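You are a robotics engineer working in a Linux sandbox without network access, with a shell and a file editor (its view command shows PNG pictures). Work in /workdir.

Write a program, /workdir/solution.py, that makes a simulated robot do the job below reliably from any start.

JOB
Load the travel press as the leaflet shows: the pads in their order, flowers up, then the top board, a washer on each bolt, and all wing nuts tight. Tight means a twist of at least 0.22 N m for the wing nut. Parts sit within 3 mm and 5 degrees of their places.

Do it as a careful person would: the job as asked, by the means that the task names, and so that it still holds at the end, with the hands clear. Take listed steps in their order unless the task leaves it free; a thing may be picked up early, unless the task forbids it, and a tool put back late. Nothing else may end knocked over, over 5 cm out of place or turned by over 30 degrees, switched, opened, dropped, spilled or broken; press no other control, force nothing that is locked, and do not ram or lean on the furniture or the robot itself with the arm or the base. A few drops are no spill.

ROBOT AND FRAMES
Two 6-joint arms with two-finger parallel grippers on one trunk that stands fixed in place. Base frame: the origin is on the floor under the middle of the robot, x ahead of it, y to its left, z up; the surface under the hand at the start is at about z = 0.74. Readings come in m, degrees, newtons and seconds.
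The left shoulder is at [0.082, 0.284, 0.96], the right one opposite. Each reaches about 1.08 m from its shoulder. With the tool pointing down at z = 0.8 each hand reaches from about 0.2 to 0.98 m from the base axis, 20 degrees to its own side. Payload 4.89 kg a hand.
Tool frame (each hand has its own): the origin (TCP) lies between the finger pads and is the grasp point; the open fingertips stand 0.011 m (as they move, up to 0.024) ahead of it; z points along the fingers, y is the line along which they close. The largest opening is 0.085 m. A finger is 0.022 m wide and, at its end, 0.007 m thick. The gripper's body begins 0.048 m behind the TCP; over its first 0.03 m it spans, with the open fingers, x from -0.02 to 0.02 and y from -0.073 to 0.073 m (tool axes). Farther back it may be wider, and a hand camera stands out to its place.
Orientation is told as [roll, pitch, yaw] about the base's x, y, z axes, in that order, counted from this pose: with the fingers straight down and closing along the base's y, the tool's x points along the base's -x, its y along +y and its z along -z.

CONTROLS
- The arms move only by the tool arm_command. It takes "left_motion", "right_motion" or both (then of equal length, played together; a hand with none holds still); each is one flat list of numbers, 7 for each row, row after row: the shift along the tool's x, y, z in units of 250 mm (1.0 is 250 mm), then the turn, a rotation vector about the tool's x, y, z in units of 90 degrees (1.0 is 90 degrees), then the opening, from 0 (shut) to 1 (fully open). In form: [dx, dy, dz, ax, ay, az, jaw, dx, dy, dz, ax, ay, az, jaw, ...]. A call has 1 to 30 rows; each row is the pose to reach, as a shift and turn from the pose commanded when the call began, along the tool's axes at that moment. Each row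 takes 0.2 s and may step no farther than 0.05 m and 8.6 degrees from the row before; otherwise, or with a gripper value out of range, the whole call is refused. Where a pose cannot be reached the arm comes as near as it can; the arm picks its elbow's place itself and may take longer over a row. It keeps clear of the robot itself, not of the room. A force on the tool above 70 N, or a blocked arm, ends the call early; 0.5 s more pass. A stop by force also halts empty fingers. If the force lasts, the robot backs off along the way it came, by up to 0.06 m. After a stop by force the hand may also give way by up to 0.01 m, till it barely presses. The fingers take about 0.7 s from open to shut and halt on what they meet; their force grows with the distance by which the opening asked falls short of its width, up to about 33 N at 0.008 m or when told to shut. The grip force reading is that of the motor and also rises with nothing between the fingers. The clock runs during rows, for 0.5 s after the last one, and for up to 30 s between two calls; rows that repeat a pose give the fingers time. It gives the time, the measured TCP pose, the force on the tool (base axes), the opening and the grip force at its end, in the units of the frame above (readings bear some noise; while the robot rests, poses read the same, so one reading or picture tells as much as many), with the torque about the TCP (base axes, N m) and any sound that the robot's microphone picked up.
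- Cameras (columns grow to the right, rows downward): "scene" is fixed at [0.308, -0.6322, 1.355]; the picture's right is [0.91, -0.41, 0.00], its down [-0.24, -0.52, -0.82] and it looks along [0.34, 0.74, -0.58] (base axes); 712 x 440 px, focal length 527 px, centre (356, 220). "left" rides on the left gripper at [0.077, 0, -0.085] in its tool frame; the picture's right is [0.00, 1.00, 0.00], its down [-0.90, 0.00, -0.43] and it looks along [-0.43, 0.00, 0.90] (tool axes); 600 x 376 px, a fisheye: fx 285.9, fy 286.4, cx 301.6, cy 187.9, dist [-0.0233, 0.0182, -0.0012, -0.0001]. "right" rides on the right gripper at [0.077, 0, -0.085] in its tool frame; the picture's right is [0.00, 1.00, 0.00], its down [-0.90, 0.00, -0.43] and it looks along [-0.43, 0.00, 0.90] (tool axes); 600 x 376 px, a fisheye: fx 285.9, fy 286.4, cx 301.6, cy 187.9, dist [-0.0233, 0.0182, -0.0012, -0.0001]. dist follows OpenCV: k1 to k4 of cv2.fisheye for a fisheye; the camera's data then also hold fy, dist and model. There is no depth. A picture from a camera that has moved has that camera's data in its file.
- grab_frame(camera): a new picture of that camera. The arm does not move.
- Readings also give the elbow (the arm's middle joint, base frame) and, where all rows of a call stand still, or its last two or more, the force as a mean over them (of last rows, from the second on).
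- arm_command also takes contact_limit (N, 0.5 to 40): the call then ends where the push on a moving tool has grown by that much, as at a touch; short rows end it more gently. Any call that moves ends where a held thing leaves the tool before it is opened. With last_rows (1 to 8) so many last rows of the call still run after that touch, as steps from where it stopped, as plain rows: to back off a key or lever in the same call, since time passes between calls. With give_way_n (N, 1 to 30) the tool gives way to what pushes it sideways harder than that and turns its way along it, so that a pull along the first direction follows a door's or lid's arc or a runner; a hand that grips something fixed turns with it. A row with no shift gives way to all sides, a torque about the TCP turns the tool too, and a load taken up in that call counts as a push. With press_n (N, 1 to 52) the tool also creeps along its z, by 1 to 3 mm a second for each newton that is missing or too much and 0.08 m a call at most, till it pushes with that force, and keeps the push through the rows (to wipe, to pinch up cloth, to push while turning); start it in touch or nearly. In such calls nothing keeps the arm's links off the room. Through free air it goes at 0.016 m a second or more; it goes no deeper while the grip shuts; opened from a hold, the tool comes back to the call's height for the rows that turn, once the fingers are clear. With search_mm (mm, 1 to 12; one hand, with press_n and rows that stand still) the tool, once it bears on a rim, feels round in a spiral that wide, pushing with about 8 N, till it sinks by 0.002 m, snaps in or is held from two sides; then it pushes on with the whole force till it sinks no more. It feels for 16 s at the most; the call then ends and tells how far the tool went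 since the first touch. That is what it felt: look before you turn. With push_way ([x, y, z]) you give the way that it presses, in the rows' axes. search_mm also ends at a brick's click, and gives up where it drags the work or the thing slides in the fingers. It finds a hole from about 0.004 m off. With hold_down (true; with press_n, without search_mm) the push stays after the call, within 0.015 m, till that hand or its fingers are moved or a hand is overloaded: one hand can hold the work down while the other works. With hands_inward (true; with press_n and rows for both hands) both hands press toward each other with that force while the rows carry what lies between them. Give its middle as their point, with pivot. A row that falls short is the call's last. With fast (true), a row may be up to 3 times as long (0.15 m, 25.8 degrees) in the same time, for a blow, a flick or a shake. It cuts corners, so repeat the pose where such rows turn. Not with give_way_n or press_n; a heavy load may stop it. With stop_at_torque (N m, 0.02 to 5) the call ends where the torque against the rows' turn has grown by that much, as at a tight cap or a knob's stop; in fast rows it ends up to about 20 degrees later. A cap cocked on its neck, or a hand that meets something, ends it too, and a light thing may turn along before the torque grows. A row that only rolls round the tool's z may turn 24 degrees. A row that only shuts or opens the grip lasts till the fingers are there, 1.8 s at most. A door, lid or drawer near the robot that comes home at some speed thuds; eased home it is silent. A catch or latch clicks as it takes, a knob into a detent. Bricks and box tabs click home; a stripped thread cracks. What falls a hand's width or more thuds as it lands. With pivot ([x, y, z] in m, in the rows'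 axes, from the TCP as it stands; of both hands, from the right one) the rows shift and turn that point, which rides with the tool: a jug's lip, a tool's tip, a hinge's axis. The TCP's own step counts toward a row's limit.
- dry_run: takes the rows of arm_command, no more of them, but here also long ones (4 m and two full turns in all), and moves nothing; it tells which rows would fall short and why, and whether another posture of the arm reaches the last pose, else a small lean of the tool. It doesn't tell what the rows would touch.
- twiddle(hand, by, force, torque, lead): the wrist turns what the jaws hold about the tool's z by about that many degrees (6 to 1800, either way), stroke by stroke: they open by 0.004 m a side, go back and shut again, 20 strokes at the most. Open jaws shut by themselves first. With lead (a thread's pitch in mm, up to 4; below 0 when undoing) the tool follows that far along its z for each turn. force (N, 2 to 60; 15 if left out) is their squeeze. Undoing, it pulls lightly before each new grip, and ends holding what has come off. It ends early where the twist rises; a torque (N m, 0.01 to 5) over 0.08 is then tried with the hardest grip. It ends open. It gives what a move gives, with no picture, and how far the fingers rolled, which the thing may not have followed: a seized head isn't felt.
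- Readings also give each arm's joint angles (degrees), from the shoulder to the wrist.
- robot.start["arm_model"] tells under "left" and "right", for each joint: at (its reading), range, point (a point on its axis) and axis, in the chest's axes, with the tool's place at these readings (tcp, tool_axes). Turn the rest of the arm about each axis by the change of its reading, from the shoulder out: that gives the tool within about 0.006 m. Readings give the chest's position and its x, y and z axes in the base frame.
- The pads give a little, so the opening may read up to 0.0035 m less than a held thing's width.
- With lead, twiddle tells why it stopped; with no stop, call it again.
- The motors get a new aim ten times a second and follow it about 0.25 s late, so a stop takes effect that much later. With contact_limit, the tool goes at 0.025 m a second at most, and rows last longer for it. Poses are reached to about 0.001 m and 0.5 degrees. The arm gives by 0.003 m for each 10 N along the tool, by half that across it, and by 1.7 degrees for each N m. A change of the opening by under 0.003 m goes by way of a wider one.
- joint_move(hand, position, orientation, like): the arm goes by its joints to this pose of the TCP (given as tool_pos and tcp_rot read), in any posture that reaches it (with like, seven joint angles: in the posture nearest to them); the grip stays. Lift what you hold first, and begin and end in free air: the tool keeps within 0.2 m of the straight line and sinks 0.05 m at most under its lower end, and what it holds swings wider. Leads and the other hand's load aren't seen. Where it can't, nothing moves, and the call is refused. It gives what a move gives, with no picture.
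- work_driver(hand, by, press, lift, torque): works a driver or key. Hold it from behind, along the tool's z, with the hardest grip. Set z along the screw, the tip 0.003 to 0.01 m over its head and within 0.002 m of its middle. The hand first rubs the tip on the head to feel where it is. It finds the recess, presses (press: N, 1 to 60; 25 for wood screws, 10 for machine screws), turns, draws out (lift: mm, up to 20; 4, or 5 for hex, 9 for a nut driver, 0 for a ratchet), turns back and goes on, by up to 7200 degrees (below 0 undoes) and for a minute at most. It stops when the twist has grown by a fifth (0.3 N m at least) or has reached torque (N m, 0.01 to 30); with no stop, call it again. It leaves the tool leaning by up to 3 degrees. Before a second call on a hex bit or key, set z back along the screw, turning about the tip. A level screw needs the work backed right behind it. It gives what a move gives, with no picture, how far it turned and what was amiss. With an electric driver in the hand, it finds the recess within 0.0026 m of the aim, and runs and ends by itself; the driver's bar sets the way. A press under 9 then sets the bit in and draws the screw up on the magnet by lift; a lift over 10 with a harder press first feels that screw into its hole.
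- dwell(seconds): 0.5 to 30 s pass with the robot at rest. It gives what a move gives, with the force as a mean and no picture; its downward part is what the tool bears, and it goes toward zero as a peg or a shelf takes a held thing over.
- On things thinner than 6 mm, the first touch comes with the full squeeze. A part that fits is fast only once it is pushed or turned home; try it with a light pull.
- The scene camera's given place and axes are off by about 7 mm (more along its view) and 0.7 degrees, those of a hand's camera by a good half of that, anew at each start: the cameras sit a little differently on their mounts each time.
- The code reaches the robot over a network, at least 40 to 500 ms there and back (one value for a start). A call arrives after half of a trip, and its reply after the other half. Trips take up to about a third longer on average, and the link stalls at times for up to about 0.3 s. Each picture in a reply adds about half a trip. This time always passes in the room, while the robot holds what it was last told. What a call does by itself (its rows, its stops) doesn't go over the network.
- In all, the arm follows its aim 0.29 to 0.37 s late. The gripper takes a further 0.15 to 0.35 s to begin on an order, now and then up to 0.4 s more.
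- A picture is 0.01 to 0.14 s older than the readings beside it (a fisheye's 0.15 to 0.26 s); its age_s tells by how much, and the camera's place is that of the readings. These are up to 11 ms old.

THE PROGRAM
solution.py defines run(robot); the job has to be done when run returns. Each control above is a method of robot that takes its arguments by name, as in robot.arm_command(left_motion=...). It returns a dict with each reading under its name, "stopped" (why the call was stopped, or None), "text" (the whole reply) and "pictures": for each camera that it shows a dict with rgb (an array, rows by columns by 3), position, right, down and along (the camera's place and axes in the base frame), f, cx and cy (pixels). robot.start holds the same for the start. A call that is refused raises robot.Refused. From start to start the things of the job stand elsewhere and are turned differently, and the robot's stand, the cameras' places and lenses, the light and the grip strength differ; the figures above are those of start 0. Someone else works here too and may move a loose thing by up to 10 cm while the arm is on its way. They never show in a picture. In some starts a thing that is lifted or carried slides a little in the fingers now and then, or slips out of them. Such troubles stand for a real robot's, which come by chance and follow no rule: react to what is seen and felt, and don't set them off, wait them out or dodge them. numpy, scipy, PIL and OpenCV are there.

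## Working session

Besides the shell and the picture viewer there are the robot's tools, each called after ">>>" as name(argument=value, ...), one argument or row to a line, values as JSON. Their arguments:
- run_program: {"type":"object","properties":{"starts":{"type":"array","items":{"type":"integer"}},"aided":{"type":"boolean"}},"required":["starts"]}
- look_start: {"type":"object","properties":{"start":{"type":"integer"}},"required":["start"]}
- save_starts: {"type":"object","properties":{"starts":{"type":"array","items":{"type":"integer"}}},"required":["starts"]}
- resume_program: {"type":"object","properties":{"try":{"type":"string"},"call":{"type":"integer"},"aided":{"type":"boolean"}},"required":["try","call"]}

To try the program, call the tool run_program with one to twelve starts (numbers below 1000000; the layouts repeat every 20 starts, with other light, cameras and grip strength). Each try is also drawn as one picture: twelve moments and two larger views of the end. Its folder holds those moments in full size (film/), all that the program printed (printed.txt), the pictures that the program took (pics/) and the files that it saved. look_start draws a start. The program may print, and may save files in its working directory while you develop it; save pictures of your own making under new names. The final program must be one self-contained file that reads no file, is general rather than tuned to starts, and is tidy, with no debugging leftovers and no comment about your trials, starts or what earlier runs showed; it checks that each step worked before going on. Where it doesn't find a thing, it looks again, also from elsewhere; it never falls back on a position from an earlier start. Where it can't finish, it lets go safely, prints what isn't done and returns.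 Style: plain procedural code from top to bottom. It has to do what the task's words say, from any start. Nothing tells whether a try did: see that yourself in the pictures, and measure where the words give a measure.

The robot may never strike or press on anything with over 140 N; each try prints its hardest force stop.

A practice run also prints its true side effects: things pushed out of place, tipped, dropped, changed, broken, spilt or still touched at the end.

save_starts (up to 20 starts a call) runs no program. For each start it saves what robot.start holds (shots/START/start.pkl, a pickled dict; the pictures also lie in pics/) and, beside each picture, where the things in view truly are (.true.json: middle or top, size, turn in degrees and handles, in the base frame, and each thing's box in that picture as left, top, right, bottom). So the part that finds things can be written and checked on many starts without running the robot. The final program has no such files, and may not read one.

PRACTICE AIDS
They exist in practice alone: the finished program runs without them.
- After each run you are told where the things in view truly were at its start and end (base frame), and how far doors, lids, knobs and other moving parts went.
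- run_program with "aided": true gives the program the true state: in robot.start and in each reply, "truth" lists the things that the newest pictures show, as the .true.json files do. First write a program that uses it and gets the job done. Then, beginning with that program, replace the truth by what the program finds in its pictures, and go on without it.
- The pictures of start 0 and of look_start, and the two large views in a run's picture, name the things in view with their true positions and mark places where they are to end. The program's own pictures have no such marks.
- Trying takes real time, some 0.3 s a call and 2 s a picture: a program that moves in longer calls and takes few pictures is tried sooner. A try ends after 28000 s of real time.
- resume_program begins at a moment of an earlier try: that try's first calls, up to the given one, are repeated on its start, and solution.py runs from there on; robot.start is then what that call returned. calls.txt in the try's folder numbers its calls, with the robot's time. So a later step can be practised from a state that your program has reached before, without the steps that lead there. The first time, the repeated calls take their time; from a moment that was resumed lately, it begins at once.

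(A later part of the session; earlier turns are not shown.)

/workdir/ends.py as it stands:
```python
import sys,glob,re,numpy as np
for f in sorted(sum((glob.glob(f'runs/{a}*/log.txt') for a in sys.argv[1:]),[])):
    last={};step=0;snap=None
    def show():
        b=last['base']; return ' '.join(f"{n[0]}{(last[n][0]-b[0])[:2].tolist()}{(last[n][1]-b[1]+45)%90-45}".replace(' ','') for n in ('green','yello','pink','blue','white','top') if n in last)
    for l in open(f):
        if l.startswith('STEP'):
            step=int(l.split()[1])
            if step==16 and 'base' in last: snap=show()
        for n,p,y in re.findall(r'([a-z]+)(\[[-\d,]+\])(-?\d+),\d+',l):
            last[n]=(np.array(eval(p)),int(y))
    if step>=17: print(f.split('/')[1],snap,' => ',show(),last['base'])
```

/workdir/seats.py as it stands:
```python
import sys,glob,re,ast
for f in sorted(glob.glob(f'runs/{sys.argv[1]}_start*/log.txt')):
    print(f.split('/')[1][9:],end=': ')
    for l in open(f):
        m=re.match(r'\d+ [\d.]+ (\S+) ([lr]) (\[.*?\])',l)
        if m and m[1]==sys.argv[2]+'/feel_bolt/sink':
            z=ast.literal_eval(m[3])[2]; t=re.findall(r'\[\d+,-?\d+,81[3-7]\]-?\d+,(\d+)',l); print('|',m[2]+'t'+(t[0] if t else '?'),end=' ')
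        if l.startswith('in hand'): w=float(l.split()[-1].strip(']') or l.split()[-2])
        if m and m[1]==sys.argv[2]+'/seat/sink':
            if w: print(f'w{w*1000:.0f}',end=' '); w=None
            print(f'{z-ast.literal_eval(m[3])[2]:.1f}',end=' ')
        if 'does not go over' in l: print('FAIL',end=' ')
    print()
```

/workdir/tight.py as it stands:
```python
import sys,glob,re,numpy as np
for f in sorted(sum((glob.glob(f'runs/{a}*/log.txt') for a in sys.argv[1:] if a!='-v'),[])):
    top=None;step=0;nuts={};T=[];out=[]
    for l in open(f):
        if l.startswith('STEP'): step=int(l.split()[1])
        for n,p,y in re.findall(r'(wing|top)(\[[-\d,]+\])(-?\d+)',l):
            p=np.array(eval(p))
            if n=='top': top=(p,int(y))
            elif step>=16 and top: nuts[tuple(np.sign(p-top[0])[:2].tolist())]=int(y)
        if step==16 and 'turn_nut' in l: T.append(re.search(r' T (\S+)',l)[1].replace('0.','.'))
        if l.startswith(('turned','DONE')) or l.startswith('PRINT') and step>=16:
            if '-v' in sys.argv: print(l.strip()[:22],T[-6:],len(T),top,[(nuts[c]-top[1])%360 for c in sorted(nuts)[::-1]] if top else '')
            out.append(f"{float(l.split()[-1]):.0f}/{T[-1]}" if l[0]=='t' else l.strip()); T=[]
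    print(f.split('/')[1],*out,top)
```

>>> run_program(
  starts=[102,103,106,107,108,110,111,112,113,114,115,118],
  aided=true,
)

```text
start 102: the program ran to its end; ended at 2121 s after 1245 calls; force stops 0; side effects: none; picture: runs/030_start102/film.png
truly, at the start (base frame, m): green blotting pad middle [0.627, 0.25, 0.775], turned -87.0 degrees; yellow blotting pad middle [0.47, 0.405, 0.775], turned -94.0 degrees; pink blotting pad middle [0.627, 0.405, 0.775], turned -88.0 degrees; blue blotting pad middle [0.47, 0.25, 0.775], turned -92.0 degrees; white blotting pad middle [0.627, -0.265, 0.775], turned -86.0 degrees; travel press top middle [0.62, -0.105, 0.765], turned -90.0 degrees; washer middle [0.498, -0.07, 0.758], turned -90.0 degrees; washer middle [0.498, -0.136, 0.758], turned -90.0 degrees; washer middle [0.498, -0.202, 0.758], turned -90.0 degrees; washer middle [0.498, -0.268, 0.758], turned -90.0 degrees; wing nut middle [0.374, -0.257, 0.75], turned 175.0 degrees; wing nut middle [0.448, -0.063, 0.759], turned -71.0 degrees; wing nut middle [0.364, -0.335, 0.75], turned -112.0 degrees; wing nut middle [0.411, 0.029, 0.759], turned -135.0 degrees; flower t-shirt middle [0.894, -0.409, 0.772], its own corners (two of the hem, then the upper outer ends) [[0.973, -0.405, 0.741], [0.901, -0.413, 0.741], [0.845, -0.311, 0.741], [0.949, -0.486, 0.741]], the middle of its top edge [0.81, -0.386, 0.745], 21% lying open; travel press base middle [0.552, 0.07, 0.777], turned -90.0 degrees
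truly, at the end (base frame, m): green blotting pad middle [0.552, 0.081, 0.766], turned -103.0 degrees; yellow blotting pad middle [0.552, 0.08, 0.77], turned -102.0 degrees; pink blotting pad middle [0.552, 0.081, 0.774], turned -103.0 degrees; blue blotting pad middle [0.553, 0.079, 0.778], turned -104.0 degrees; travel press top middle [0.555, 0.081, 0.8], turned -102.0 degrees; washer middle [0.489, 0.04, 0.795], turned -80.0 degrees; washer middle [0.513, 0.144, 0.795], turned -152.0 degrees; washer middle [0.595, 0.017, 0.795], turned -80.0 degrees; washer middle [0.618, 0.122, 0.795], turned -103.0 degrees; wing nut middle [0.595, 0.017, 0.806], turned -25.0 degrees; wing nut middle [0.512, 0.145, 0.806], turned -35.0 degrees; wing nut middle [0.49, 0.039, 0.806], turned -39.0 degrees; wing nut middle [0.618, 0.122, 0.806], turned 21.0 degrees
start_nut (-1, 1) - it does not go over the bolt
start_nut (1, -1) - it does not go over the bolt
tighten_nuts - the fingers lost the nut's wings

start 103: the program ran to its end; ended at 2146 s after 1072 calls; force stops 0; side effects: none; picture: runs/030_start103/film.png
truly, at the start (base frame, m): green blotting pad middle [0.677, 0.2, 0.775], turned -87.0 degrees; yellow blotting pad middle [0.52, 0.355, 0.775], turned -94.0 degrees; pink blotting pad middle [0.677, 0.355, 0.775], turned -88.0 degrees; blue blotting pad middle [0.52, 0.2, 0.775], turned -92.0 degrees; white blotting pad middle [0.677, -0.315, 0.775], turned -86.0 degrees; travel press top middle [0.67, -0.155, 0.765], turned -90.0 degrees; washer middle [0.548, -0.12, 0.758], turned -90.0 degrees; washer middle [0.548, -0.186, 0.758], turned -90.0 degrees; washer middle [0.548, -0.252, 0.758], turned -90.0 degrees; washer middle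 [0.548, -0.318, 0.758], turned -90.0 degrees; wing nut middle [0.617, -0.248, 0.759], turned -176.0 degrees; wing nut middle [0.478, -0.32, 0.759], turned -113.0 degrees; wing nut middle [0.542, -0.072, 0.759], turned 0.0 degrees; wing nut middle [0.477, -0.073, 0.759], turned -120.0 degrees; travel press base middle [0.602, 0.02, 0.777], turned -90.0 degrees; travel press work board middle [0.602, 0.02, 0.756], turned -90.0 degrees
truly, at the end (base frame, m): green blotting pad middle [0.598, 0.033, 0.766], turned -92.0 degrees; yellow blotting pad middle [0.599, 0.032, 0.77], turned -91.0 degrees; pink blotting pad middle [0.6, 0.031, 0.774], turned -90.0 degrees; blue blotting pad middle [0.598, 0.03, 0.778], turned -91.0 degrees; travel press top middle [0.597, 0.032, 0.8], turned -91.0 degrees; washer middle [0.543, -0.021, 0.795], turned -79.0 degrees; washer middle [0.545, 0.086, 0.795], turned -74.0 degrees; washer middle [0.65, -0.024, 0.795], turned -98.0 degrees; washer middle [0.653, 0.084, 0.795], turned -101.0 degrees; wing nut middle [0.542, -0.022, 0.806], turned 35.0 degrees; wing nut middle [0.65, -0.024, 0.806], turned 20.0 degrees; wing nut middle [0.545, 0.086, 0.806], turned 25.0 degrees; wing nut middle [0.653, 0.084, 0.806], turned -14.0 degrees
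start_nut (1, 1) - it does not go over the bolt
start_nut (-1, 1) - it does not go over the bolt

start 106: the program ran to its end; ended at 2122 s after 963 calls; force stops 0; side effects: none; picture: runs/030_start106/film.png
truly, at the start (base frame, m): green blotting pad middle [0.627, 0.2, 0.775], turned -87.0 degrees; yellow blotting pad middle [0.47, 0.355, 0.775], turned -94.0 degrees; pink blotting pad middle [0.627, 0.355, 0.775], turned -88.0 degrees; blue blotting pad middle [0.47, 0.2, 0.775], turned -92.0 degrees; white blotting pad middle [0.627, -0.315, 0.775], turned -86.0 degrees; travel press top middle [0.62, -0.155, 0.765], turned -90.0 degrees; washer middle [0.498, -0.12, 0.758], turned -90.0 degrees; washer middle [0.498, -0.186, 0.758], turned -90.0 degrees; washer middle [0.498, -0.252, 0.758], turned -90.0 degrees; washer middle [0.498, -0.318, 0.758], turned -90.0 degrees; wing nut middle [0.494, -0.391, 0.759], turned -58.0 degrees; wing nut middle [0.428, 0.021, 0.759], turned -123.0 degrees; wing nut middle [0.423, -0.147, 0.759], turned 170.0 degrees; wing nut middle [0.404, -0.316, 0.759], turned -88.0 degrees; travel press work board middle [0.552, 0.02, 0.756], turned -90.0 degrees; flower t-shirt middle [0.894, -0.459, 0.772], its own corners (two of the hem, then the upper outer ends) [[0.973, -0.455, 0.741], [0.901, -0.463, 0.741], [0.845, -0.36, 0.741], [0.949, -0.536, 0.741]], the middle of its top edge [0.81, -0.436, 0.745], 21% lying open
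truly, at the end (base frame, m): green blotting pad middle [0.551, 0.024, 0.766], turned -96.0 degrees; yellow blotting pad middle [0.549, 0.023, 0.77], turned -96.0 degrees; pink blotting pad middle [0.549, 0.022, 0.774], turned -96.0 degrees; blue blotting pad middle [0.549, 0.022, 0.778], turned -96.0 degrees; travel press top middle [0.55, 0.023, 0.8], turned -98.0 degrees; washer middle [0.49, -0.024, 0.795], turned -105.0 degrees; washer middle [0.61, 0.069, 0.795], turned -54.0 degrees; washer middle [0.503, 0.083, 0.795], turned -103.0 degrees; washer middle [0.597, -0.037, 0.795], turned -75.0 degrees; wing nut middle [0.61, 0.07, 0.806], turned -38.0 degrees; wing nut middle [0.49, -0.024, 0.806], turned -27.0 degrees; wing nut middle [0.503, 0.083, 0.806], turned -173.0 degrees; wing nut middle [0.597, -0.037, 0.806], turned 19.0 degrees
start_nut (-1, 1) - the fingers missed the part

start 107: the program ran to its end; ended at 1846 s after 939 calls; force stops 0; side effects: none; picture: runs/030_start107/film.png
truly, at the start (base frame, m): green blotting pad middle [0.677, 0.2, 0.775], turned -87.0 degrees; yellow blotting pad middle [0.52, 0.355, 0.775], turned -94.0 degrees; pink blotting pad middle [0.677, 0.355, 0.775], turned -88.0 degrees; blue blotting pad middle [0.52, 0.2, 0.775], turned -92.0 degrees; white blotting pad middle [0.677, -0.315, 0.775], turned -86.0 degrees; travel press top middle [0.67, -0.155, 0.765], turned -90.0 degrees; washer middle [0.548, -0.12, 0.758], turned -90.0 degrees; washer middle [0.548, -0.186, 0.758], turned -90.0 degrees; washer middle [0.548, -0.252, 0.758], turned -90.0 degrees; washer middle [0.548, -0.318, 0.758], turned -90.0 degrees; wing nut middle [0.451, -0.123, 0.759], turned 6.0 degrees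; wing nut middle [0.417, -0.081, 0.75], turned -171.0 degrees; wing nut middle [0.656, -0.417, 0.75], turned 92.0 degrees; wing nut middle [0.417, -0.195, 0.75], turned -30.0 degrees; travel press work board middle [0.602, 0.02, 0.756], turned -90.0 degrees; travel press base middle [0.602, 0.02, 0.777], turned -90.0 degrees
truly, at the end (base frame, m): green blotting pad middle [0.607, 0.022, 0.766], turned -92.0 degrees; yellow blotting pad middle [0.607, 0.018, 0.77], turned -93.0 degrees; pink blotting pad middle [0.607, 0.018, 0.774], turned -93.0 degrees; blue blotting pad middle [0.607, 0.018, 0.778], turned -93.0 degrees; travel press top middle [0.607, 0.021, 0.8], turned -93.0 degrees; washer middle [0.55, -0.031, 0.795], turned -103.0 degrees; washer middle [0.664, 0.072, 0.795], turned -94.0 degrees; washer middle [0.556, 0.076, 0.795], turned -89.0 degrees; washer middle [0.658, -0.036, 0.795], turned -101.0 degrees; wing nut middle [0.556, 0.077, 0.806], turned 19.0 degrees; wing nut middle [0.664, 0.072, 0.806], turned -151.0 degrees; wing nut middle [0.658, -0.036, 0.806], turned -156.0 degrees; wing nut middle [0.551, -0.031, 0.806], turned 8.0 degrees

start 108: the program ran to its end; ended at 1759 s after 972 calls; force stops 0; side effects: none; picture: runs/030_start108/film.png
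truly, at the start (base frame, m): green blotting pad middle [0.677, 0.2, 0.775], turned -87.0 degrees; yellow blotting pad middle [0.52, 0.355, 0.775], turned -94.0 degrees; pink blotting pad middle [0.677, 0.355, 0.775], turned -88.0 degrees; blue blotting pad middle [0.52, 0.2, 0.775], turned -92.0 degrees; white blotting pad middle [0.677, -0.315, 0.775], turned -86.0 degrees; travel press top middle [0.67, -0.155, 0.765], turned -90.0 degrees; washer middle [0.548, -0.12, 0.758], turned -90.0 degrees; washer middle [0.548, -0.186, 0.758], turned -90.0 degrees; washer middle [0.548, -0.252, 0.758], turned -90.0 degrees; washer middle [0.548, -0.318, 0.758], turned -90.0 degrees; wing nut middle [0.457, -0.105, 0.759], turned -30.0 degrees; wing nut middle [0.454, -0.053, 0.759], turned 127.0 degrees; wing nut middle [0.592, -0.415, 0.75], turned -31.0 degrees; wing nut middle [0.548, -0.364, 0.759], turned 143.0 degrees; travel press base middle [0.602, 0.02, 0.777], turned -90.0 degrees; travel press work board middle [0.602, 0.02, 0.756], turned -90.0 degrees
truly, at the end (base frame, m): green blotting pad middle [0.613, 0.023, 0.766], turned -94.0 degrees; yellow blotting pad middle [0.613, 0.02, 0.77], turned -95.0 degrees; pink blotting pad middle [0.612, 0.019, 0.774], turned -93.0 degrees; blue blotting pad middle [0.611, 0.021, 0.778], turned -93.0 degrees; travel press top middle [0.611, 0.021, 0.8], turned -95.0 degrees; washer middle [0.554, -0.027, 0.795], turned -86.0 degrees; washer middle [0.671, 0.071, 0.795], turned -95.0 degrees; washer middle [0.662, -0.036, 0.795], turned -88.0 degrees; washer middle [0.563, 0.08, 0.794], turned -93.0 degrees; wing nut middle [0.554, -0.028, 0.806], turned 71.0 degrees; wing nut middle [0.671, 0.071, 0.806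], turned -176.0 degrees; wing nut middle [0.563, 0.08, 0.806], turned -56.0 degrees; wing nut middle [0.662, -0.037, 0.806], turned -132.0 degrees

start 110: the program ran to its end; ended at 1948 s after 1038 calls; force stops 0; side effects: none; picture: runs/030_start110/film.png
truly, at the start (base frame, m): green blotting pad middle [0.727, 0.25, 0.775], turned -87.0 degrees; yellow blotting pad middle [0.57, 0.405, 0.775], turned -94.0 degrees; pink blotting pad middle [0.727, 0.405, 0.775], turned -88.0 degrees; blue blotting pad middle [0.57, 0.25, 0.775], turned -92.0 degrees; white blotting pad middle [0.727, -0.265, 0.775], turned -86.0 degrees; travel press top middle [0.72, -0.105, 0.765], turned -90.0 degrees; washer middle [0.598, -0.07, 0.758], turned -90.0 degrees; washer middle [0.598, -0.136, 0.758], turned -90.0 degrees; washer middle [0.598, -0.202, 0.758], turned -90.0 degrees; washer middle [0.598, -0.268, 0.758], turned -90.0 degrees; wing nut middle [0.519, 0.137, 0.759], turned 58.0 degrees; wing nut middle [0.468, -0.071, 0.75], turned -31.0 degrees; wing nut middle [0.613, -0.339, 0.759], turned 27.0 degrees; wing nut middle [0.564, -0.151, 0.759], turned 92.0 degrees; travel press work board middle [0.652, 0.07, 0.756], turned -90.0 degrees; travel press base middle [0.652, 0.07, 0.777], turned -90.0 degrees
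truly, at the end (base frame, m): green blotting pad middle [0.653, 0.072, 0.766], turned -96.0 degrees; yellow blotting pad middle [0.653, 0.072, 0.77], turned -96.0 degrees; pink blotting pad middle [0.653, 0.071, 0.774], turned -96.0 degrees; blue blotting pad middle [0.652, 0.069, 0.778], turned -96.0 degrees; travel press top middle [0.653, 0.07, 0.8], turned -96.0 degrees; washer middle [0.594, 0.022, 0.795], turned -103.0 degrees; washer middle [0.604, 0.128, 0.795], turned -106.0 degrees; washer middle [0.712, 0.119, 0.795], turned -96.0 degrees; washer middle [0.702, 0.012, 0.795], turned -96.0 degrees; wing nut middle [0.604, 0.129, 0.806], turned 144.0 degrees; wing nut middle [0.702, 0.011, 0.806], turned 27.0 degrees; wing nut middle [0.712, 0.119, 0.806], turned -157.0 degrees; wing nut middle [0.594, 0.021, 0.806], turned -151.0 degrees
start_nut (-1, 1) - it does not go over the bolt

start 111: the program ran to its end; ended at 2124 s after 1083 calls; force stops 0; side effects: none; picture: runs/030_start111/film.png
truly, at the start (base frame, m): green blotting pad middle [0.727, 0.2, 0.775], turned -87.0 degrees; yellow blotting pad middle [0.57, 0.355, 0.775], turned -94.0 degrees; pink blotting pad middle [0.727, 0.355, 0.775], turned -88.0 degrees; blue blotting pad middle [0.57, 0.2, 0.775], turned -92.0 degrees; white blotting pad middle [0.727, -0.315, 0.775], turned -86.0 degrees; travel press top middle [0.72, -0.155, 0.765], turned -90.0 degrees; washer middle [0.598, -0.12, 0.758], turned -90.0 degrees; washer middle [0.598, -0.186, 0.758], turned -90.0 degrees; washer middle [0.598, -0.252, 0.758], turned -90.0 degrees; washer middle [0.598, -0.318, 0.758], turned -90.0 degrees; wing nut middle [0.493, 0.12, 0.759], turned 64.0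 degrees; wing nut middle [0.51, -0.069, 0.759], turned -1.0 degrees; wing nut middle [0.495, 0.029, 0.759], turned -179.0 degrees; wing nut middle [0.451, -0.373, 0.75], turned 99.0 degrees; travel press base middle [0.652, 0.02, 0.777], turned -90.0 degrees; travel press work board middle [0.652, 0.02, 0.756], turned -90.0 degrees
truly, at the end (base frame, m): green blotting pad middle [0.656, 0.032, 0.766], turned -92.0 degrees; yellow blotting pad middle [0.656, 0.032, 0.77], turned -94.0 degrees; pink blotting pad middle [0.654, 0.03, 0.774], turned -96.0 degrees; blue blotting pad middle [0.655, 0.029, 0.778], turned -96.0 degrees; travel press top middle [0.655, 0.029, 0.8], turned -93.0 degrees; washer middle [0.599, -0.02, 0.795], turned -131.0 degrees; washer middle [0.605, 0.088, 0.795], turned -100.0 degrees; washer middle [0.707, -0.027, 0.795], turned -89.0 degrees; washer middle [0.712, 0.081, 0.795], turned -101.0 degrees; wing nut middle [0.706, -0.027, 0.806], turned -179.0 degrees; wing nut middle [0.713, 0.081, 0.806], turned 33.0 degrees; wing nut middle [0.605, 0.087, 0.806], turned -37.0 degrees; wing nut middle [0.599, -0.021, 0.806], turned 174.0 degrees
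lay_top - the part slipped out of the fingers
start_nut (-1, -1) - it does not go over the bolt

start 112: the program ran to its end; ended at 2007 s after 1159 calls; force stops 0; side effects: none; picture: runs/030_start112/film.png
truly, at the start (base frame, m): green blotting pad middle [0.577, 0.3, 0.775], turned -87.0 degrees; yellow blotting pad middle [0.42, 0.455, 0.775], turned -94.0 degrees; pink blotting pad middle [0.577, 0.455, 0.775], turned -88.0 degrees; blue blotting pad middle [0.42, 0.3, 0.775], turned -92.0 degrees; white blotting pad middle [0.577, -0.215, 0.775], turned -86.0 degrees; travel press top middle [0.57, -0.055, 0.765], turned -90.0 degrees; washer middle [0.448, -0.02, 0.758], turned -90.0 degrees; washer middle [0.448, -0.086, 0.758], turned -90.0 degrees; washer middle [0.448, -0.152, 0.758], turned -90.0 degrees; washer middle [0.448, -0.218, 0.758], turned -90.0 degrees; wing nut middle [0.344, 0.022, 0.759], turned 158.0 degrees; wing nut middle [0.343, 0.107, 0.759], turned -109.0 degrees; wing nut middle [0.534, -0.325, 0.747], turned -3.0 degrees; wing nut middle [0.502, -0.238, 0.759], turned -110.0 degrees; travel press leaflet middle [0.801, 0.046, 0.873], turned -93.0 degrees; travel press work board middle [0.502, 0.12, 0.756], turned -90.0 degrees
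truly, at the end (base frame, m): green blotting pad middle [0.511, 0.128, 0.766], turned -90.0 degrees; yellow blotting pad middle [0.511, 0.128, 0.77], turned -93.0 degrees; pink blotting pad middle [0.511, 0.126, 0.774], turned -93.0 degrees; blue blotting pad middle [0.51, 0.125, 0.778], turned -92.0 degrees; travel press top middle [0.509, 0.127, 0.8], turned -94.0 degrees; washer middle [0.46, 0.184, 0.795], turned -71.0 degrees; washer middle [0.568, 0.177, 0.795], turned -88.0 degrees; washer middle [0.561, 0.069, 0.795], turned -115.0 degrees; washer middle [0.453, 0.076, 0.795], turned -86.0 degrees; wing nut middle [0.568, 0.178, 0.806], turned -155.0 degrees; wing nut middle [0.453, 0.077, 0.806], turned 42.0 degrees; wing nut middle [0.561, 0.07, 0.806], turned -150.0 degrees; wing nut middle [0.46, 0.184, 0.806], turned 30.0 degrees
start_nut (1, 1) - the fingers missed the part
start_nut (1, -1) - it does not go over the bolt

start 113: the program ran to its end; ended at 1401 s after 818 calls; force stops 0; side effects: none; picture: runs/030_start113/film.png
truly, at the start (base frame, m): green blotting pad middle [0.62, 0.267, 0.775], turned -42.0 degrees; yellow blotting pad middle [0.4, 0.265, 0.775], turned -49.0 degrees; pink blotting pad middle [0.511, 0.376, 0.775], turned -43.0 degrees; blue blotting pad middle [0.509, 0.156, 0.775], turned -47.0 degrees; white blotting pad middle [0.984, -0.098, 0.775], turned -41.0 degrees; travel press top middle [0.866, 0.011, 0.765], turned -45.0 degrees; washer middle [0.755, -0.051, 0.758], turned -45.0 degrees; washer middle [0.802, -0.098, 0.758], turned -45.0 degrees; washer middle [0.849, -0.144, 0.758], turned -45.0 degrees; washer middle [0.895, -0.191, 0.758], turned -45.0 degrees; wing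 nut middle [0.895, -0.303, 0.759], turned -52.0 degrees; wing nut middle [1.012, -0.212, 0.75], turned 45.0 degrees; wing nut middle [0.74, -0.213, 0.747], turned -71.0 degrees; wing nut middle [0.931, -0.228, 0.759], turned 144.0 degrees; travel press work board middle [0.694, 0.086, 0.756], turned -45.0 degrees; travel press base middle [0.694, 0.086, 0.777], turned -45.0 degrees
truly, at the end (base frame, m): green blotting pad middle [0.692, 0.085, 0.766], turned -44.0 degrees; yellow blotting pad middle [0.694, 0.085, 0.77], turned -44.0 degrees; pink blotting pad middle [0.693, 0.085, 0.774], turned -44.0 degrees; blue blotting pad middle [0.694, 0.085, 0.778], turned -44.0 degrees; travel press top middle [0.693, 0.085, 0.8], turned -44.0 degrees; washer middle [0.693, 0.161, 0.795], turned -46.0 degrees; washer middle [0.617, 0.084, 0.795], turned -44.0 degrees; washer middle [0.694, 0.008, 0.795], turned -44.0 degrees; washer middle [0.769, 0.085, 0.795], turned -45.0 degrees; wing nut middle [0.693, 0.161, 0.808], turned -177.0 degrees; wing nut middle [0.554, 0.058, 0.759], turned 45.0 degrees; wing nut middle [0.74, -0.213, 0.747], turned -71.0 degrees; wing nut middle [0.617, 0.085, 0.808], turned 1.0 degrees; travel press leaflet middle [0.83, 0.385, 0.873], turned -37.0 degrees
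start_nut (1, -1) - the fingers met something on the way down
start_nut (1, -1) - the fingers met something on the way down
start_nut (1, -1) - the fingers met something on the way down
start_nut (1, -1) - the fingers met something on the way down
start_nut (1, -1) - the fingers met something on the way down
start_nut (1, -1) - the fingers met something on the way down
Not done (the fingers met something on the way down): nut 3, nut 4, tightening

start 114: the program ran to its end; ended at 1949 s after 1034 calls; force stops 0; side effects: none; picture: runs/030_start114/film.png
truly, at the start (base frame, m): green blotting pad middle [0.627, 0.3, 0.775], turned -87.0 degrees; yellow blotting pad middle [0.47, 0.455, 0.775], turned -94.0 degrees; pink blotting pad middle [0.627, 0.455, 0.775], turned -88.0 degrees; blue blotting pad middle [0.47, 0.3, 0.775], turned -92.0 degrees; white blotting pad middle [0.627, -0.215, 0.775], turned -86.0 degrees; travel press top middle [0.62, -0.055, 0.765], turned -90.0 degrees; washer middle [0.498, -0.02, 0.758], turned -90.0 degrees; washer middle [0.498, -0.086, 0.758], turned -90.0 degrees; washer middle [0.498, -0.152, 0.758], turned -90.0 degrees; washer middle [0.498, -0.218, 0.758], turned -90.0 degrees; wing nut middle [0.373, -0.028, 0.75], turned -102.0 degrees; wing nut middle [0.402, -0.1, 0.759], turned -12.0 degrees; wing nut middle [0.411, -0.298, 0.759], turned -12.0 degrees; wing nut middle [0.447, -0.192, 0.759], turned -36.0 degrees; travel press work board middle [0.552, 0.12, 0.756], turned -90.0 degrees; travel press base middle [0.552, 0.12, 0.777], turned -90.0 degrees
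truly, at the end (base frame, m): green blotting pad middle [0.559, 0.129, 0.766], turned -94.0 degrees; yellow blotting pad middle [0.558, 0.128, 0.77], turned -94.0 degrees; pink blotting pad middle [0.559, 0.125, 0.774], turned -93.0 degrees; blue blotting pad middle [0.558, 0.125, 0.778], turned -94.0 degrees; travel press top middle [0.559, 0.125, 0.8], turned -94.0 degrees; washer middle [0.501, 0.077, 0.795], turned -77.0 degrees; washer middle [0.509, 0.185, 0.795], turned -89.0 degrees; washer middle [0.609, 0.069, 0.795], turned -108.0 degrees; washer middle [0.616, 0.176, 0.795], turned -104.0 degrees; wing nut middle [0.608, 0.069, 0.806], turned 32.0 degrees; wing nut middle [0.616, 0.176, 0.806], turned 41.0 degrees; wing nut middle [0.501, 0.077, 0.806], turned 9.0 degrees; wing nut middle [0.509, 0.184, 0.806], turned 26.0 degrees
lay_top - the fingers met something on the way down

start 115: the program ran to its end; ended at 2066 s after 1266 calls; force stops 0; side effects: none; picture: runs/030_start115/film.png
truly, at the start (base frame, m): green blotting pad middle [0.577, 0.3, 0.775], turned -87.0 degrees; yellow blotting pad middle [0.42, 0.455, 0.775], turned -94.0 degrees; pink blotting pad middle [0.577, 0.455, 0.775], turned -88.0 degrees; blue blotting pad middle [0.42, 0.3, 0.775], turned -92.0 degrees; white blotting pad middle [0.577, -0.215, 0.775], turned -86.0 degrees; travel press top middle [0.57, -0.055, 0.765], turned -90.0 degrees; washer middle [0.448, -0.02, 0.758], turned -90.0 degrees; washer middle [0.448, -0.086, 0.758], turned -90.0 degrees; washer middle [0.448, -0.152, 0.758], turned -90.0 degrees; washer middle [0.448, -0.218, 0.758], turned -90.0 degrees; wing nut middle [0.332, -0.117, 0.75], turned 106.0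 degrees; wing nut middle [0.311, 0.158, 0.75], turned 111.0 degrees; wing nut middle [0.677, -0.009, 0.75], turned 80.0 degrees; wing nut middle [0.382, 0.04, 0.759], turned 22.0 degrees; travel press leaflet middle [0.812, 0.258, 0.873], turned -91.0 degrees; travel press work board middle [0.502, 0.12, 0.756], turned -90.0 degrees
truly, at the end (base frame, m): green blotting pad middle [0.517, 0.138, 0.766], turned -96.0 degrees; yellow blotting pad middle [0.517, 0.138, 0.77], turned -97.0 degrees; pink blotting pad middle [0.518, 0.137, 0.774], turned -96.0 degrees; blue blotting pad middle [0.517, 0.136, 0.778], turned -96.0 degrees; travel press top middle [0.516, 0.137, 0.8], turned -96.0 degrees; washer middle [0.458, 0.089, 0.795], turned -88.0 degrees; washer middle [0.468, 0.197, 0.795], turned -88.0 degrees; washer middle [0.565, 0.078, 0.795], turned -155.0 degrees; washer middle [0.575, 0.185, 0.795], turned -108.0 degrees; wing nut middle [0.565, 0.078, 0.806], turned -137.0 degrees; wing nut middle [0.468, 0.196, 0.806], turned 119.0 degrees; wing nut middle [0.457, 0.088, 0.806], turned -157.0 degrees; wing nut middle [0.576, 0.185, 0.806], turned 27.0 degrees
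lay_top - the fingers missed the part
start_nut (1, 1) - it does not go over the bolt
start_nut (-1, -1) - the fingers met something on the way down

start 118: the program ran to its end; ended at 1772 s after 996 calls; force stops 0; side effects: none; picture: runs/030_start118/film.png
truly, at the start (base frame, m): green blotting pad middle [0.577, 0.15, 0.775], turned -87.0 degrees; yellow blotting pad middle [0.42, 0.305, 0.775], turned -94.0 degrees; pink blotting pad middle [0.577, 0.305, 0.775], turned -88.0 degrees; blue blotting pad middle [0.42, 0.15, 0.775], turned -92.0 degrees; white blotting pad middle [0.577, -0.365, 0.775], turned -86.0 degrees; travel press top middle [0.57, -0.205, 0.765], turned -90.0 degrees; washer middle [0.448, -0.17, 0.758], turned -90.0 degrees; washer middle [0.448, -0.236, 0.758], turned -90.0 degrees; washer middle [0.448, -0.302, 0.758], turned -90.0 degrees; washer middle [0.448, -0.368, 0.758], turned -90.0 degrees; wing nut middle [0.309, -0.343, 0.75], turned 76.0 degrees; wing nut middle [0.399, 0.005, 0.759], turned 136.0 degrees; wing nut middle [0.325, -0.149, 0.75], turned -8.0 degrees; wing nut middle [0.5, -0.463, 0.752], turned -81.0 degrees; travel press work board middle [0.502, -0.03, 0.756], turned -90.0 degrees; travel press base middle [0.502, -0.03, 0.777], turned -90.0 degrees
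truly, at the end (base frame, m): green blotting pad middle [0.506, -0.025, 0.766], turned -91.0 degrees; yellow blotting pad middle [0.506, -0.025, 0.77], turned -92.0 degrees; pink blotting pad middle [0.505, -0.025, 0.774], turned -92.0 degrees; blue blotting pad middle [0.505, -0.029, 0.778], turned -92.0 degrees; travel press top middle [0.505, -0.027, 0.8], turned -92.0 degrees; washer middle [0.45, -0.078, 0.795], turned -90.0 degrees; washer middle [0.561, 0.025, 0.795], turned -93.0 degrees; washer middle [0.558, -0.082, 0.795], turned -96.0 degrees; washer middle [0.454, 0.029, 0.795], turned -85.0 degrees; wing nut middle [0.558, -0.083, 0.806], turned -163.0 degrees; wing nut middle [0.561, 0.025, 0.806], turned -148.0 degrees; wing nut middle [0.453, 0.029, 0.806], turned 24.0 degrees; wing nut middle [0.45, -0.079, 0.806], turned -7.0 degrees; flower t-shirt middle [0.844, -0.509, 0.772], its own corners (two of the hem, then the upper outer ends) [[0.923, -0.505, 0.741], [0.851, -0.513, 0.741], [0.795, -0.41, 0.741], [0.899, -0.586, 0.741]], the middle of its top edge [0.76, -0.486, 0.745], 21% lying open
```

```bash
cd /workdir && python tight.py 030; python ends.py 030; python seats.py 030 | tail -70
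```

```text
030_start102 PRINT tighten_nuts - the fingers lost the nut's wings 329/.29 512/.38 489/.38 518/.35 47/.36 13/.41 20/.38 6/.49 7/.4 5/.46 11/.44 (array([555,  81, 800]), -102)
030_start103 628/.59 510/.38 507/.4 501/.4 3/.61 11/.39 9/.43 5/.37 (array([598,  31, 800]), -91)
030_start106 612/.48 528/.43 506/.4 492/.4 3/.42 15/.38 12/.41 14/.43 (array([549,  23, 800]), -98)
030_start107 564/.49 512/.4 487/.35 530/.59 42/.41 14/.38 24/.4 4/.51 11/.39 6/.39 7/.39 (array([608,  21, 800]), -93)
030_start108 606/.38 616/.38 463/.36 469/.63 33/.4 4/.58 18/.38 5/.71 4/.43 4/.43 6/.39 (array([612,  20, 800]), -95)
030_start110 538/.5 529/.44 486/.37 504/.39 11/.38 5/.48 20/.42 7/.36 6/.38 4/.44 6/.42 (array([653,  70, 800]), -96)
030_start111 562/.59 618/.48 489/.44 542/.41 168/.38 23/.44 5/.46 6/.4 7/.43 7/.43 (array([655,  29, 800]), -93)
030_start112 633/.46 523/.46 491/.36 507/.36 25/.41 5/.39 21/.43 5/.39 7/.36 4/.42 7/.45 (array([510, 126, 800]), -94)
030_start113 (array([693,  85, 800]), -45)
030_start114 545/.53 627/.6 493/.36 539/.45 146/.36 38/.42 18/.41 5/.44 11/.38 5/.44 7/.42 (array([559, 125, 800]), -94)
030_start115 559/.42 625/.48 486/.41 530/.43 171/.44 8/.53 24/.65 6/.43 9/.42 6/.38 5/.44 (array([515, 136, 800]), -95)
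030_start118 563/.43 523/.44 517/.54 547/.45 44/.38 8/.35 7/.4 5/.44 8/.42 (array([505, -27, 800]), -92)
030_start102 g[-2,1]-1 y[-1,1]0 p[-1,2]-1 b[0,0]-2 w[-1,0]-2 t[0,0]0  =>  g[-2,1]-1 y[-2,0]0 p[-2,1]-1 b[-1,-1]-2 w[0,2]-2 t[1,1]0 (array([554,  80, 777]), -102)
030_start103 g[-1,2]-1 y[0,2]-1 p[1,1]0 b[-1,0]-1 w[-2,2]-1 t[-1,0]-1  =>  g[-1,3]-1 y[0,2]0 p[1,1]1 b[-1,0]0 w[-1,1]0 t[-1,1]0 (array([599,  30, 777]), -91)
030_start106 g[2,1]2 y[1,1]2 p[1,0]3 b[1,0]3 w[1,1]3 t[0,0]1  =>  g[2,1]1 y[-1,0]1 p[-1,-1]1 b[-1,-1]1 w[-1,0]1 t[-1,0]-1 (array([550,  23, 777]), -97)
030_start107 g[0,2]1 y[0,-2]-1 p[0,-2]0 b[0,-2]-1 w[-1,0]0 t[0,0]-1  =>  g[1,2]1 y[0,-2]0 p[0,-2]0 b[1,-2]0 w[1,-1]1 t[1,1]0 (array([607,  20, 777]), -93)
030_start108 g[-1,1]1 y[-1,-3]0 p[-1,-3]0 b[0,2]0 w[0,2]-1 t[-1,-1]0  =>  g[1,1]1 y[1,-3]0 p[1,-3]2 b[0,-2]2 w[1,-2]0 t[0,-2]0 (array([612,  22, 777]), -95)
030_start110 g[1,2]-1 y[1,1]-1 p[1,0]0 b[1,-2]-1 w[1,-2]-1 t[1,-1]0  =>  g[0,2]-1 y[0,2]-1 p[0,1]-1 b[-1,-1]-1 w[0,-1]-1 t[0,0]-1 (array([653,  70, 777]), -95)
030_start111 g[0,2]0 y[1,2]1 p[1,0]-1 b[1,0]-2 w[0,2]-2 t[0,-1]0  =>  g[0,2]1 y[-7,-10]2 p[-2,0]-3 b[-1,-1]-2 w[0,0]-3 t[-1,-1]0 (array([656,  30, 777]), -93)
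030_start112 g[1,4]4 y[1,4]2 p[2,2]3 b[1,1]3 w[2,2]3 t[0,2]1  =>  g[1,1]4 y[1,1]1 p[1,-2]2 b[0,-3]3 w[0,-1]2 t[-1,-1]0 (array([511, 127, 777]), -94)
030_start114 g[0,2]0 y[0,1]0 p[0,-2]0 b[0,-2]0 w[1,0]0 t[1,-1]0  =>  g[0,2]0 y[-1,2]0 p[0,-2]1 b[-1,-2]0 w[1,-1]0 t[0,-1]0 (array([559, 126, 777]), -94)
030_start115 g[0,1]0 y[0,1]-2 p[0,1]-2 b[0,-1]-2 w[0,-1]-1 t[0,-1]0  =>  g[1,2]-1 y[1,2]-2 p[2,1]-1 b[1,-1]-1 w[1,0]0 t[-1,0]0 (array([516, 136, 777]), -95)
030_start118 g[0,2]1 y[0,2]1 p[0,2]1 b[0,-2]0 w[0,-2]0 t[0,0]0  =>  g[0,2]1 y[0,2]0 p[-1,2]0 b[-1,-2]0 w[-1,-2]0 t[-1,0]0 (array([506, -27, 777]), -92)
102: Traceback (most recent call last):
  File "/workdir/seats.py", line 6, in <module>
    if m and m[1]==sys.argv[2]+'/feel_bolt/sink':
                   ~~~~~~~~^^^
IndexError: list index out of range
```

```bash
cd /workdir && cat lg.sh; grep -n "STEP\|PRINT" runs/030_start113/log.txt | tail -14; cat tight.py ends.py seats.py
```

```text
# lg.sh run from to  : log without travel lines
awk -v a="^STEP $2 " -v b="^STEP $3 " '$0~a{p=1} $0~b{p=0} p' /workdir/runs/$1/log.txt | awk '($0 !~ /travel|make_room/ || $0 ~ />>/) && ($0 !~ /PIC/ || $0 ~ /\|/)' | cut -c1-${4:-200}
290:STEP 10 lay_washer ((1, -1),) call 333
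317:STEP 11 lay_washer ((-1, -1),) call 364
344:STEP 12 start_nut ((1, 1),) call 395
391:STEP 13 start_nut ((-1, 1),) call 448
438:STEP 14 start_nut ((1, -1),) call 501
469:PRINT start_nut (1, -1) - the fingers met something on the way down
501:PRINT start_nut (1, -1) - the fingers met something on the way down
534:PRINT start_nut (1, -1) - the fingers met something on the way down
567:PRINT start_nut (1, -1) - the fingers met something on the way down
600:PRINT start_nut (1, -1) - the fingers met something on the way down
633:PRINT start_nut (1, -1) - the fingers met something on the way down
637:PRINT Not done (the fingers met something on the way down): nut 3, nut 4, tightening
639:STEP 15 withdraw ('left',) call 817
641:STEP 16 withdraw ('right',) call 818
import sys,glob,re,numpy as np
for f in sorted(sum((glob.glob(f'runs/{a}*/log.txt') for a in sys.argv[1:] if a!='-v'),[])):
    top=None;step=0;nuts={};T=[];out=[]
    for l in open(f):
        if l.startswith('STEP'): step=int(l.split()[1])
        for n,p,y in re.findall(r'(wing|top)(\[[-\d,]+\])(-?\d+)',l):
            p=np.array(eval(p))
            if n=='top': top=(p,int(y))
            elif step>=16 and top: nuts[tuple(np.sign(p-top[0])[:2].tolist())]=int(y)
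        if step==16 and 'turn_nut' in l: T.append(re.search(r' T (\S+)',l)[1].replace('0.','.'))
        if l.startswith(('turned','DONE')) or l.startswith('PRINT') and step>=16:
            if '-v' in sys.argv: print(l.strip()[:22],T[-6:],len(T),top,[(nuts[c]-top[1])%360 for c in sorted(nuts)[::-1]] if top else '')
            out.append(f"{float(l.split()[-1]):.0f}/{T[-1]}" if l[0]=='t' else l.strip()); T=[]
    print(f.split('/')[1],*out,top)
import sys,glob,re,numpy as np
for f in sorted(sum((glob.glob(f'runs/{a}*/log.txt') for a in sys.argv[1:]),[])):
    last={};step=0;snap=None
    def show():
        b=last['base']; return ' '.join(f"{n[0]}{(last[n][0]-b[0])[:2].tolist()}{(last[n][1]-b[1]+45)%90-45}".replace(' ','') for n in ('green','yello','pink','blue','white','top') if n in last)
    for l in open(f):
        if l.startswith('STEP'):
            step=int(l.split()[1])
            if step==16 and 'base' in last: snap=show()
        for n,p,y in re.findall(r'([a-z]+)(\[[-\d,]+\])(-?\d+),\d+',l):
            last[n]=(np.array(eval(p)),int(y))
    if step>=17: print(f.split('/')[1],snap,' => ',show(),last['base'])
import sys,glob,re,ast
for f in sorted(glob.glob(f'runs/{sys.argv[1]}_start*/log.txt')):
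    print(f.split('/')[1][9:],end=': ')
    for l in open(f):
        m=re.match(r'\d+ [\d.]+ (\S+) ([lr]) (\[.*?\])',l)
        if m and m[1]==sys.argv[2]+'/feel_bolt/sink':
            z=ast.literal_eval(m[3])[2]; t=re.findall(r'\[\d+,-?\d+,81[3-7]\]-?\d+,(\d+)',l); print('|',m[2]+'t'+(t[0] if t else '?'),end=' ')
        if l.startswith('in hand'): w=float(l.split()[-1].strip(']') or l.split()[-2])
        if m and m[1]==sys.argv[2]+'/seat/sink':
            if w: print(f'w{w*1000:.0f}',end=' '); w=None
            print(f'{z-ast.literal_eval(m[3])[2]:.1f}',end=' ')
        if 'does not go over' in l: print('FAIL',end=' ')
    print()
```

```bash
cd /workdir && sed -n 438,502p runs/030_start113/log.txt | cut -c1-260; ls runs/030_start113 | grep -c pkl; ls runs/030_start113 | grep pkl | tail -50 | head -20
```

```text
STEP 14 start_nut ((1, -1),) call 501
503 881.0 start_nut/take_nut/locate_part/look_round/look_near/look/travel/steer r [958.7,-179.8,821.3] [0.2,10.0,144.9] [0.1,-0.2,-0.3] T 0.02 o 84.8 0.1  
505 PIC s072_right_look_round.pkl 
507 884.7 start_nut/take_nut/locate_part/look_round/look_near/look/travel/steer r [968.0,-265.5,812.3] [0.2,10.0,144.9] [0.1,-0.2,0.3] T 0.05 o 84.8 0.0  
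509 PIC s073_right_look_round.pkl 
510 DRY start_nut/take_nut/locate_part/look_round/look_near/look/allowed right hand would fall short: row 18, 19, 20, 21, 22, 23, 24, 25, 26, 27, 28, 29, 30 (row 18: joint 3 at its end (1 is at the shoulder); short by 0.007 m and 302.0 degrees; another posture
511 DRY start_nut/take_nut/locate_part/look_round/look_near/look/allowed right hand would fall short: row 18, 19, 20, 21, 22, 23, 24, 25, 26, 27, 28, 29, 30 (row 18: joint 3 at its end (1 is at the shoulder); short by 0.003 m and 301.0 degrees; another posture
513 889.0 start_nut/take_nut/locate_part/look_round/look_near/look/travel/steer r [986.2,-202.6,828.4] [0.4,9.9,171.9] [-0.3,-0.4,0.2] T 0.01 o 84.8 0.1  
515 PIC s074_right_look_round.pkl 
   = see_nut [0.6553, [[1.0121, -0.2115, 0.7497], [2.7, 0.2, 135.8]]]  14.4s
517 DRY start_nut/take_nut/stand_nut/put_aside/first_allowed/allowed right hand would fall short: row 20, 21, 22, 23, 24, 25, 26, 27, 28, 29, 30 (row 20: joint 6 at its end (1 is at the shoulder); short by 0.011 m and 147.0 degrees; another posture of the arm 
aside right [[1.0072, -0.2063, 0.7675], [180.0, -40.0, -44.3]] [[0.5487, 0.0633, 0.7768], [180.0, -39.8, -45.0]]
520 908.7 start_nut/take_nut/stand_nut/put_aside/pick_up/come_down/travel/steer r [1007.3,-206.5,791.8] [0.6,39.9,136.0] [-0.3,-0.2,-0.2] T 0.02 o 49.3 0.1  
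521 910.8 start_nut/take_nut/stand_nut/put_aside/pick_up/come_down/sink r [1007.1,-206.1,767.9] [0.5,39.9,136.0] [-0.1,0.3,0.5] T 0.01 o 49.3 0.0  
522 913.0 start_nut/take_nut/stand_nut/put_aside/pick_up/grasp r [1007.0,-206.0,768.3] [0.4,40.0,135.8] [-1.0,0.4,0.8] T -0.02 o 38.9 38.3  | wing[1012,-211,750]45,1
523 914.5 start_nut/take_nut/stand_nut/put_aside/pick_up r [1007.4,-206.8,797.7] [0.4,40.0,135.9] [0.0,-0.2,-0.3] T -0.03 o 38.9 39.0  | wing[1012,-212,780]45,1
524 921.4 start_nut/take_nut/stand_nut/put_aside/travel/steer r [549.1,63.4,855.9] [0.6,40.0,135.1] [0.3,-0.8,-0.3] T -0.02 o 38.9 39.6  | wing[554,58,838]45,1
525 922.9 start_nut/take_nut/stand_nut/put_aside/travel/steer r [548.4,63.2,797.0] [0.5,40.0,135.1] [0.4,-0.4,-0.1] T 0.01 o 38.9 39.3  | wing[554,58,779]45,1
526 926.2 start_nut/take_nut/stand_nut/put_aside/sink r [548.8,63.4,777.2] [0.6,40.0,135.2] [0.2,-0.1,-0.4] T 0.02 o 38.9 39.0 >> TOUCH | wing[554,58,759]45,1
527 927.7 start_nut/take_nut/stand_nut/put_aside/release r [548.8,63.4,777.1] [0.6,40.0,135.2] [0.2,0.0,-0.2] T 0.0 o 55.6 0.0  | wing[554,58,759]45,0
528 929.5 start_nut/take_nut/stand_nut/put_aside r [548.7,63.4,817.0] [0.5,40.0,135.1] [0.3,-0.1,0.1] T 0.06 o 55.6 0.1  
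530 935.0 start_nut/take_nut/locate_part/look_round/look_near/look/travel/make_room/steer r [460.3,-519.7,1001.0] [-0.2,0.1,0.1] [0.3,0.4,0.1] T -0.02 o 55.6 0.0  
531 939.0 start_nut/take_nut/locate_part/look_round/look_near/look/travel/steer l [609.5,83.9,822.2] [-0.2,10.2,24.9] [-0.2,-0.7,-0.5] T 0.01 o 85.0 0.1  
533 PIC s075_left_look_round.pkl 
535 942.7 start_nut/take_nut/locate_part/look_round/look_near/look/travel/steer l [528.0,110.5,812.4] [-0.2,10.2,24.9] [0.3,1.2,-0.5] T -0.01 o 85.0 0.0  
537 PIC s076_left_look_round.pkl 
539 946.6 start_nut/take_nut/locate_part/look_round/look_near/look/travel/steer l [577.9,2.5,812.2] [-0.2,10.3,24.9] [0.9,0.2,-1.2] T 0.0 o 85.0 0.1  
541 PIC s077_left_look_round.pkl 
   = see_nut [0.5772, [[0.5541, 0.0581, 0.7583], [0.5, -0.4, 134.6]]]  7.3s
543 959.1 start_nut/take_nut/pick_up/come_down/travel/steer l [553.5,57.8,801.5] [-0.1,-0.1,-45.5] [0.0,-0.1,0.3] T -0.01 o 49.0 0.0  
544 960.7 start_nut/take_nut/pick_up/come_down/sink l [553.2,58.2,792.2] [0.1,-0.1,-45.5] [-0.6,0.0,0.5] T 0.03 o 49.0 0.1 >> TOUCH 
PRINT start_nut (1, -1) - the fingers met something on the way down
545 962.5 let_go l [554.4,58.3,884.0] [-0.1,-0.1,-45.5] [-0.7,0.4,1.0] T 0.0 o 49.0 0.1  
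546 966.5 withdraw/travel/steer l [459.9,520.7,998.5] [-0.1,0.0,0.0] [-1.0,-0.2,-0.6] T -0.02 o 85.2 0.0  
548 970.6 start_nut/take_nut/locate_part/search_metal/locate_bolts/locate_press/look_near/look/travel/steer l [732.1,123.1,868.4] [0.1,14.2,45.3] [0.2,0.9,-0.7] T -0.01 o 85.2 0.1  
550 PIC s078_left_locate_press.pkl 
   = see_press True [0.6936, 0.0844, 45.2367] 0.5s
552 975.4 start_nut/take_nut/locate_part/search_metal/overview/look_near/look/travel/steer l [576.4,364.1,956.5] [-0.1,14.9,45.0] [0.3,0.3,1.0] T -0.02 o 85.2 0.2  
554 PIC s079_left_search_metal.pkl 
556 979.1 start_nut/take_nut/locate_part/search_metal/overview/look_near/look/travel/steer l [449.0,265.1,957.2] [-0.1,14.9,45.0] [-0.6,-0.4,-1.5] T 0.02 o 85.2 0.0  
558 PIC s080_left_search_metal.pkl 
560 983.4 start_nut/take_nut/locate_part/search_metal/overview/look_near/look/travel/steer l [626.0,88.2,957.3] [-0.1,14.9,45.0] [0.1,-0.3,-0.2] T 0.01 o 85.2 0.0  
562 PIC s081_left_search_metal.pkl 
564 987.3 start_nut/take_nut/locate_part/search_metal/overview/look_near/look/travel/steer l [752.7,215.9,956.7] [-0.1,14.9,45.0] [-0.3,-0.5,-0.4] T -0.01 o 85.2 0.0  
566 PIC s082_left_search_metal.pkl 
568 994.1 start_nut/take_nut/locate_part/search_metal/overview/look_near/look/travel/steer r [849.4,32.3,956.2] [0.1,15.2,145.2] [-0.3,-0.6,-0.3] T -0.02 o 85.3 0.1  
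570 PIC s083_right_search_metal.pkl 
572 999.6 start_nut/take_nut/locate_part/search_metal/overview/look_near/look/travel/steer r [788.3,-102.9,956.6] [-0.2,15.1,45.3] [-0.4,0.2,0.1] T -0.02 o 85.3 0.0  
574 PIC s084_right_search_metal.pkl 
576 1004.2 start_nut/take_nut/locate_part/search_metal/overview/look_near/look/travel/steer r [907.4,-229.7,957.0] [0.0,15.3,105.2] [0.1,-0.9,0.3] T 0.01 o 85.3 0.1  
578 PIC s085_right_search_metal.pkl 
580 1008.9 start_nut/take_nut/locate_part/search_metal/overview/look_near/look/travel/steer r [1034.7,-149.3,944.3] [-0.1,34.9,165.0] [0.6,1.4,0.2] T 0.02 o 85.3 0.1  
582 PIC s086_right_search_metal.pkl 
   = note_metal None [[], [[0.5574, 0.0563, 0.753], [0.7502, -0.2074, 0.753], [0.7267, -0.1895, 0.753]]] 5.5s
584 1018.5 start_nut/take_nut/locate_part/look_round/look_near/look/travel/steer l [599.8,100.1,821.9] [-0.1,10.3,45.0] [-0.1,-0.3,0.5] T 0.0 o 85.2 0.0  
586 PIC s087_left_look_round.pkl 
588 1022.2 start_nut/take_nut/locate_part/look_round/look_near/look/travel/steer l [514.5,97.0,812.6] [-0.1,10.3,45.0] [-0.5,-1.0,-0.3] T -0.02 o 85.2 0.1  
590 PIC s088_left_look_round.pkl 
592 1026.1 start_nut/take_nut/locate_part/look_round/look_near/look/travel/steer l [598.6,12.8,812.4] [-0.2,10.3,45.0] [0.7,0.0,-0.1] T -0.01 o 85.2 0.1  
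594 PIC s089_left_look_round.pkl 
   = see_nut [0.5705, [[0.5539, 0.058, 0.7587], [1.3, 0.4, 134.7]]]  6.5s
596 1038.4 start_nut/take_nut/pick_up/come_down/travel/steer l [554.4,58.2,802.8] [-0.3,-0.2,-45.2] [0.4,-0.1,-0.5] T 0.0 o 49.0 0.1  
597 1040.0 start_nut/take_nut/pick_up/come_down/sink l [554.0,58.0,792.9] [-0.2,-0.2,-45.2] [-0.7,0.3,0.4] T 0.05 o 49.0 0.1 >> TOUCH 
PRINT start_nut (1, -1) - the fingers met something on the way down
598 1041.7 let_go l [554.2,59.3,883.6] [-0.3,-0.2,-45.2] [-0.5,-0.4,0.9] T 0.01 o 49.0 0.1  
137
s088_left_look_round.pkl
s089_left_look_round.pkl
s090_left_locate_press.pkl
s091_left_search_metal.pkl
s092_left_search_metal.pkl
s093_left_search_metal.pkl
s094_left_search_metal.pkl
s095_right_search_metal.pkl
s096_right_search_metal.pkl
s097_right_search_metal.pkl
s098_right_search_metal.pkl
s099_left_look_round.pkl
s100_left_look_round.pkl
s101_left_look_round.pkl
s102_left_locate_press.pkl
s103_left_search_metal.pkl
s104_left_search_metal.pkl
s105_left_search_metal.pkl
s106_left_search_metal.pkl
s107_right_search_metal.pkl
```

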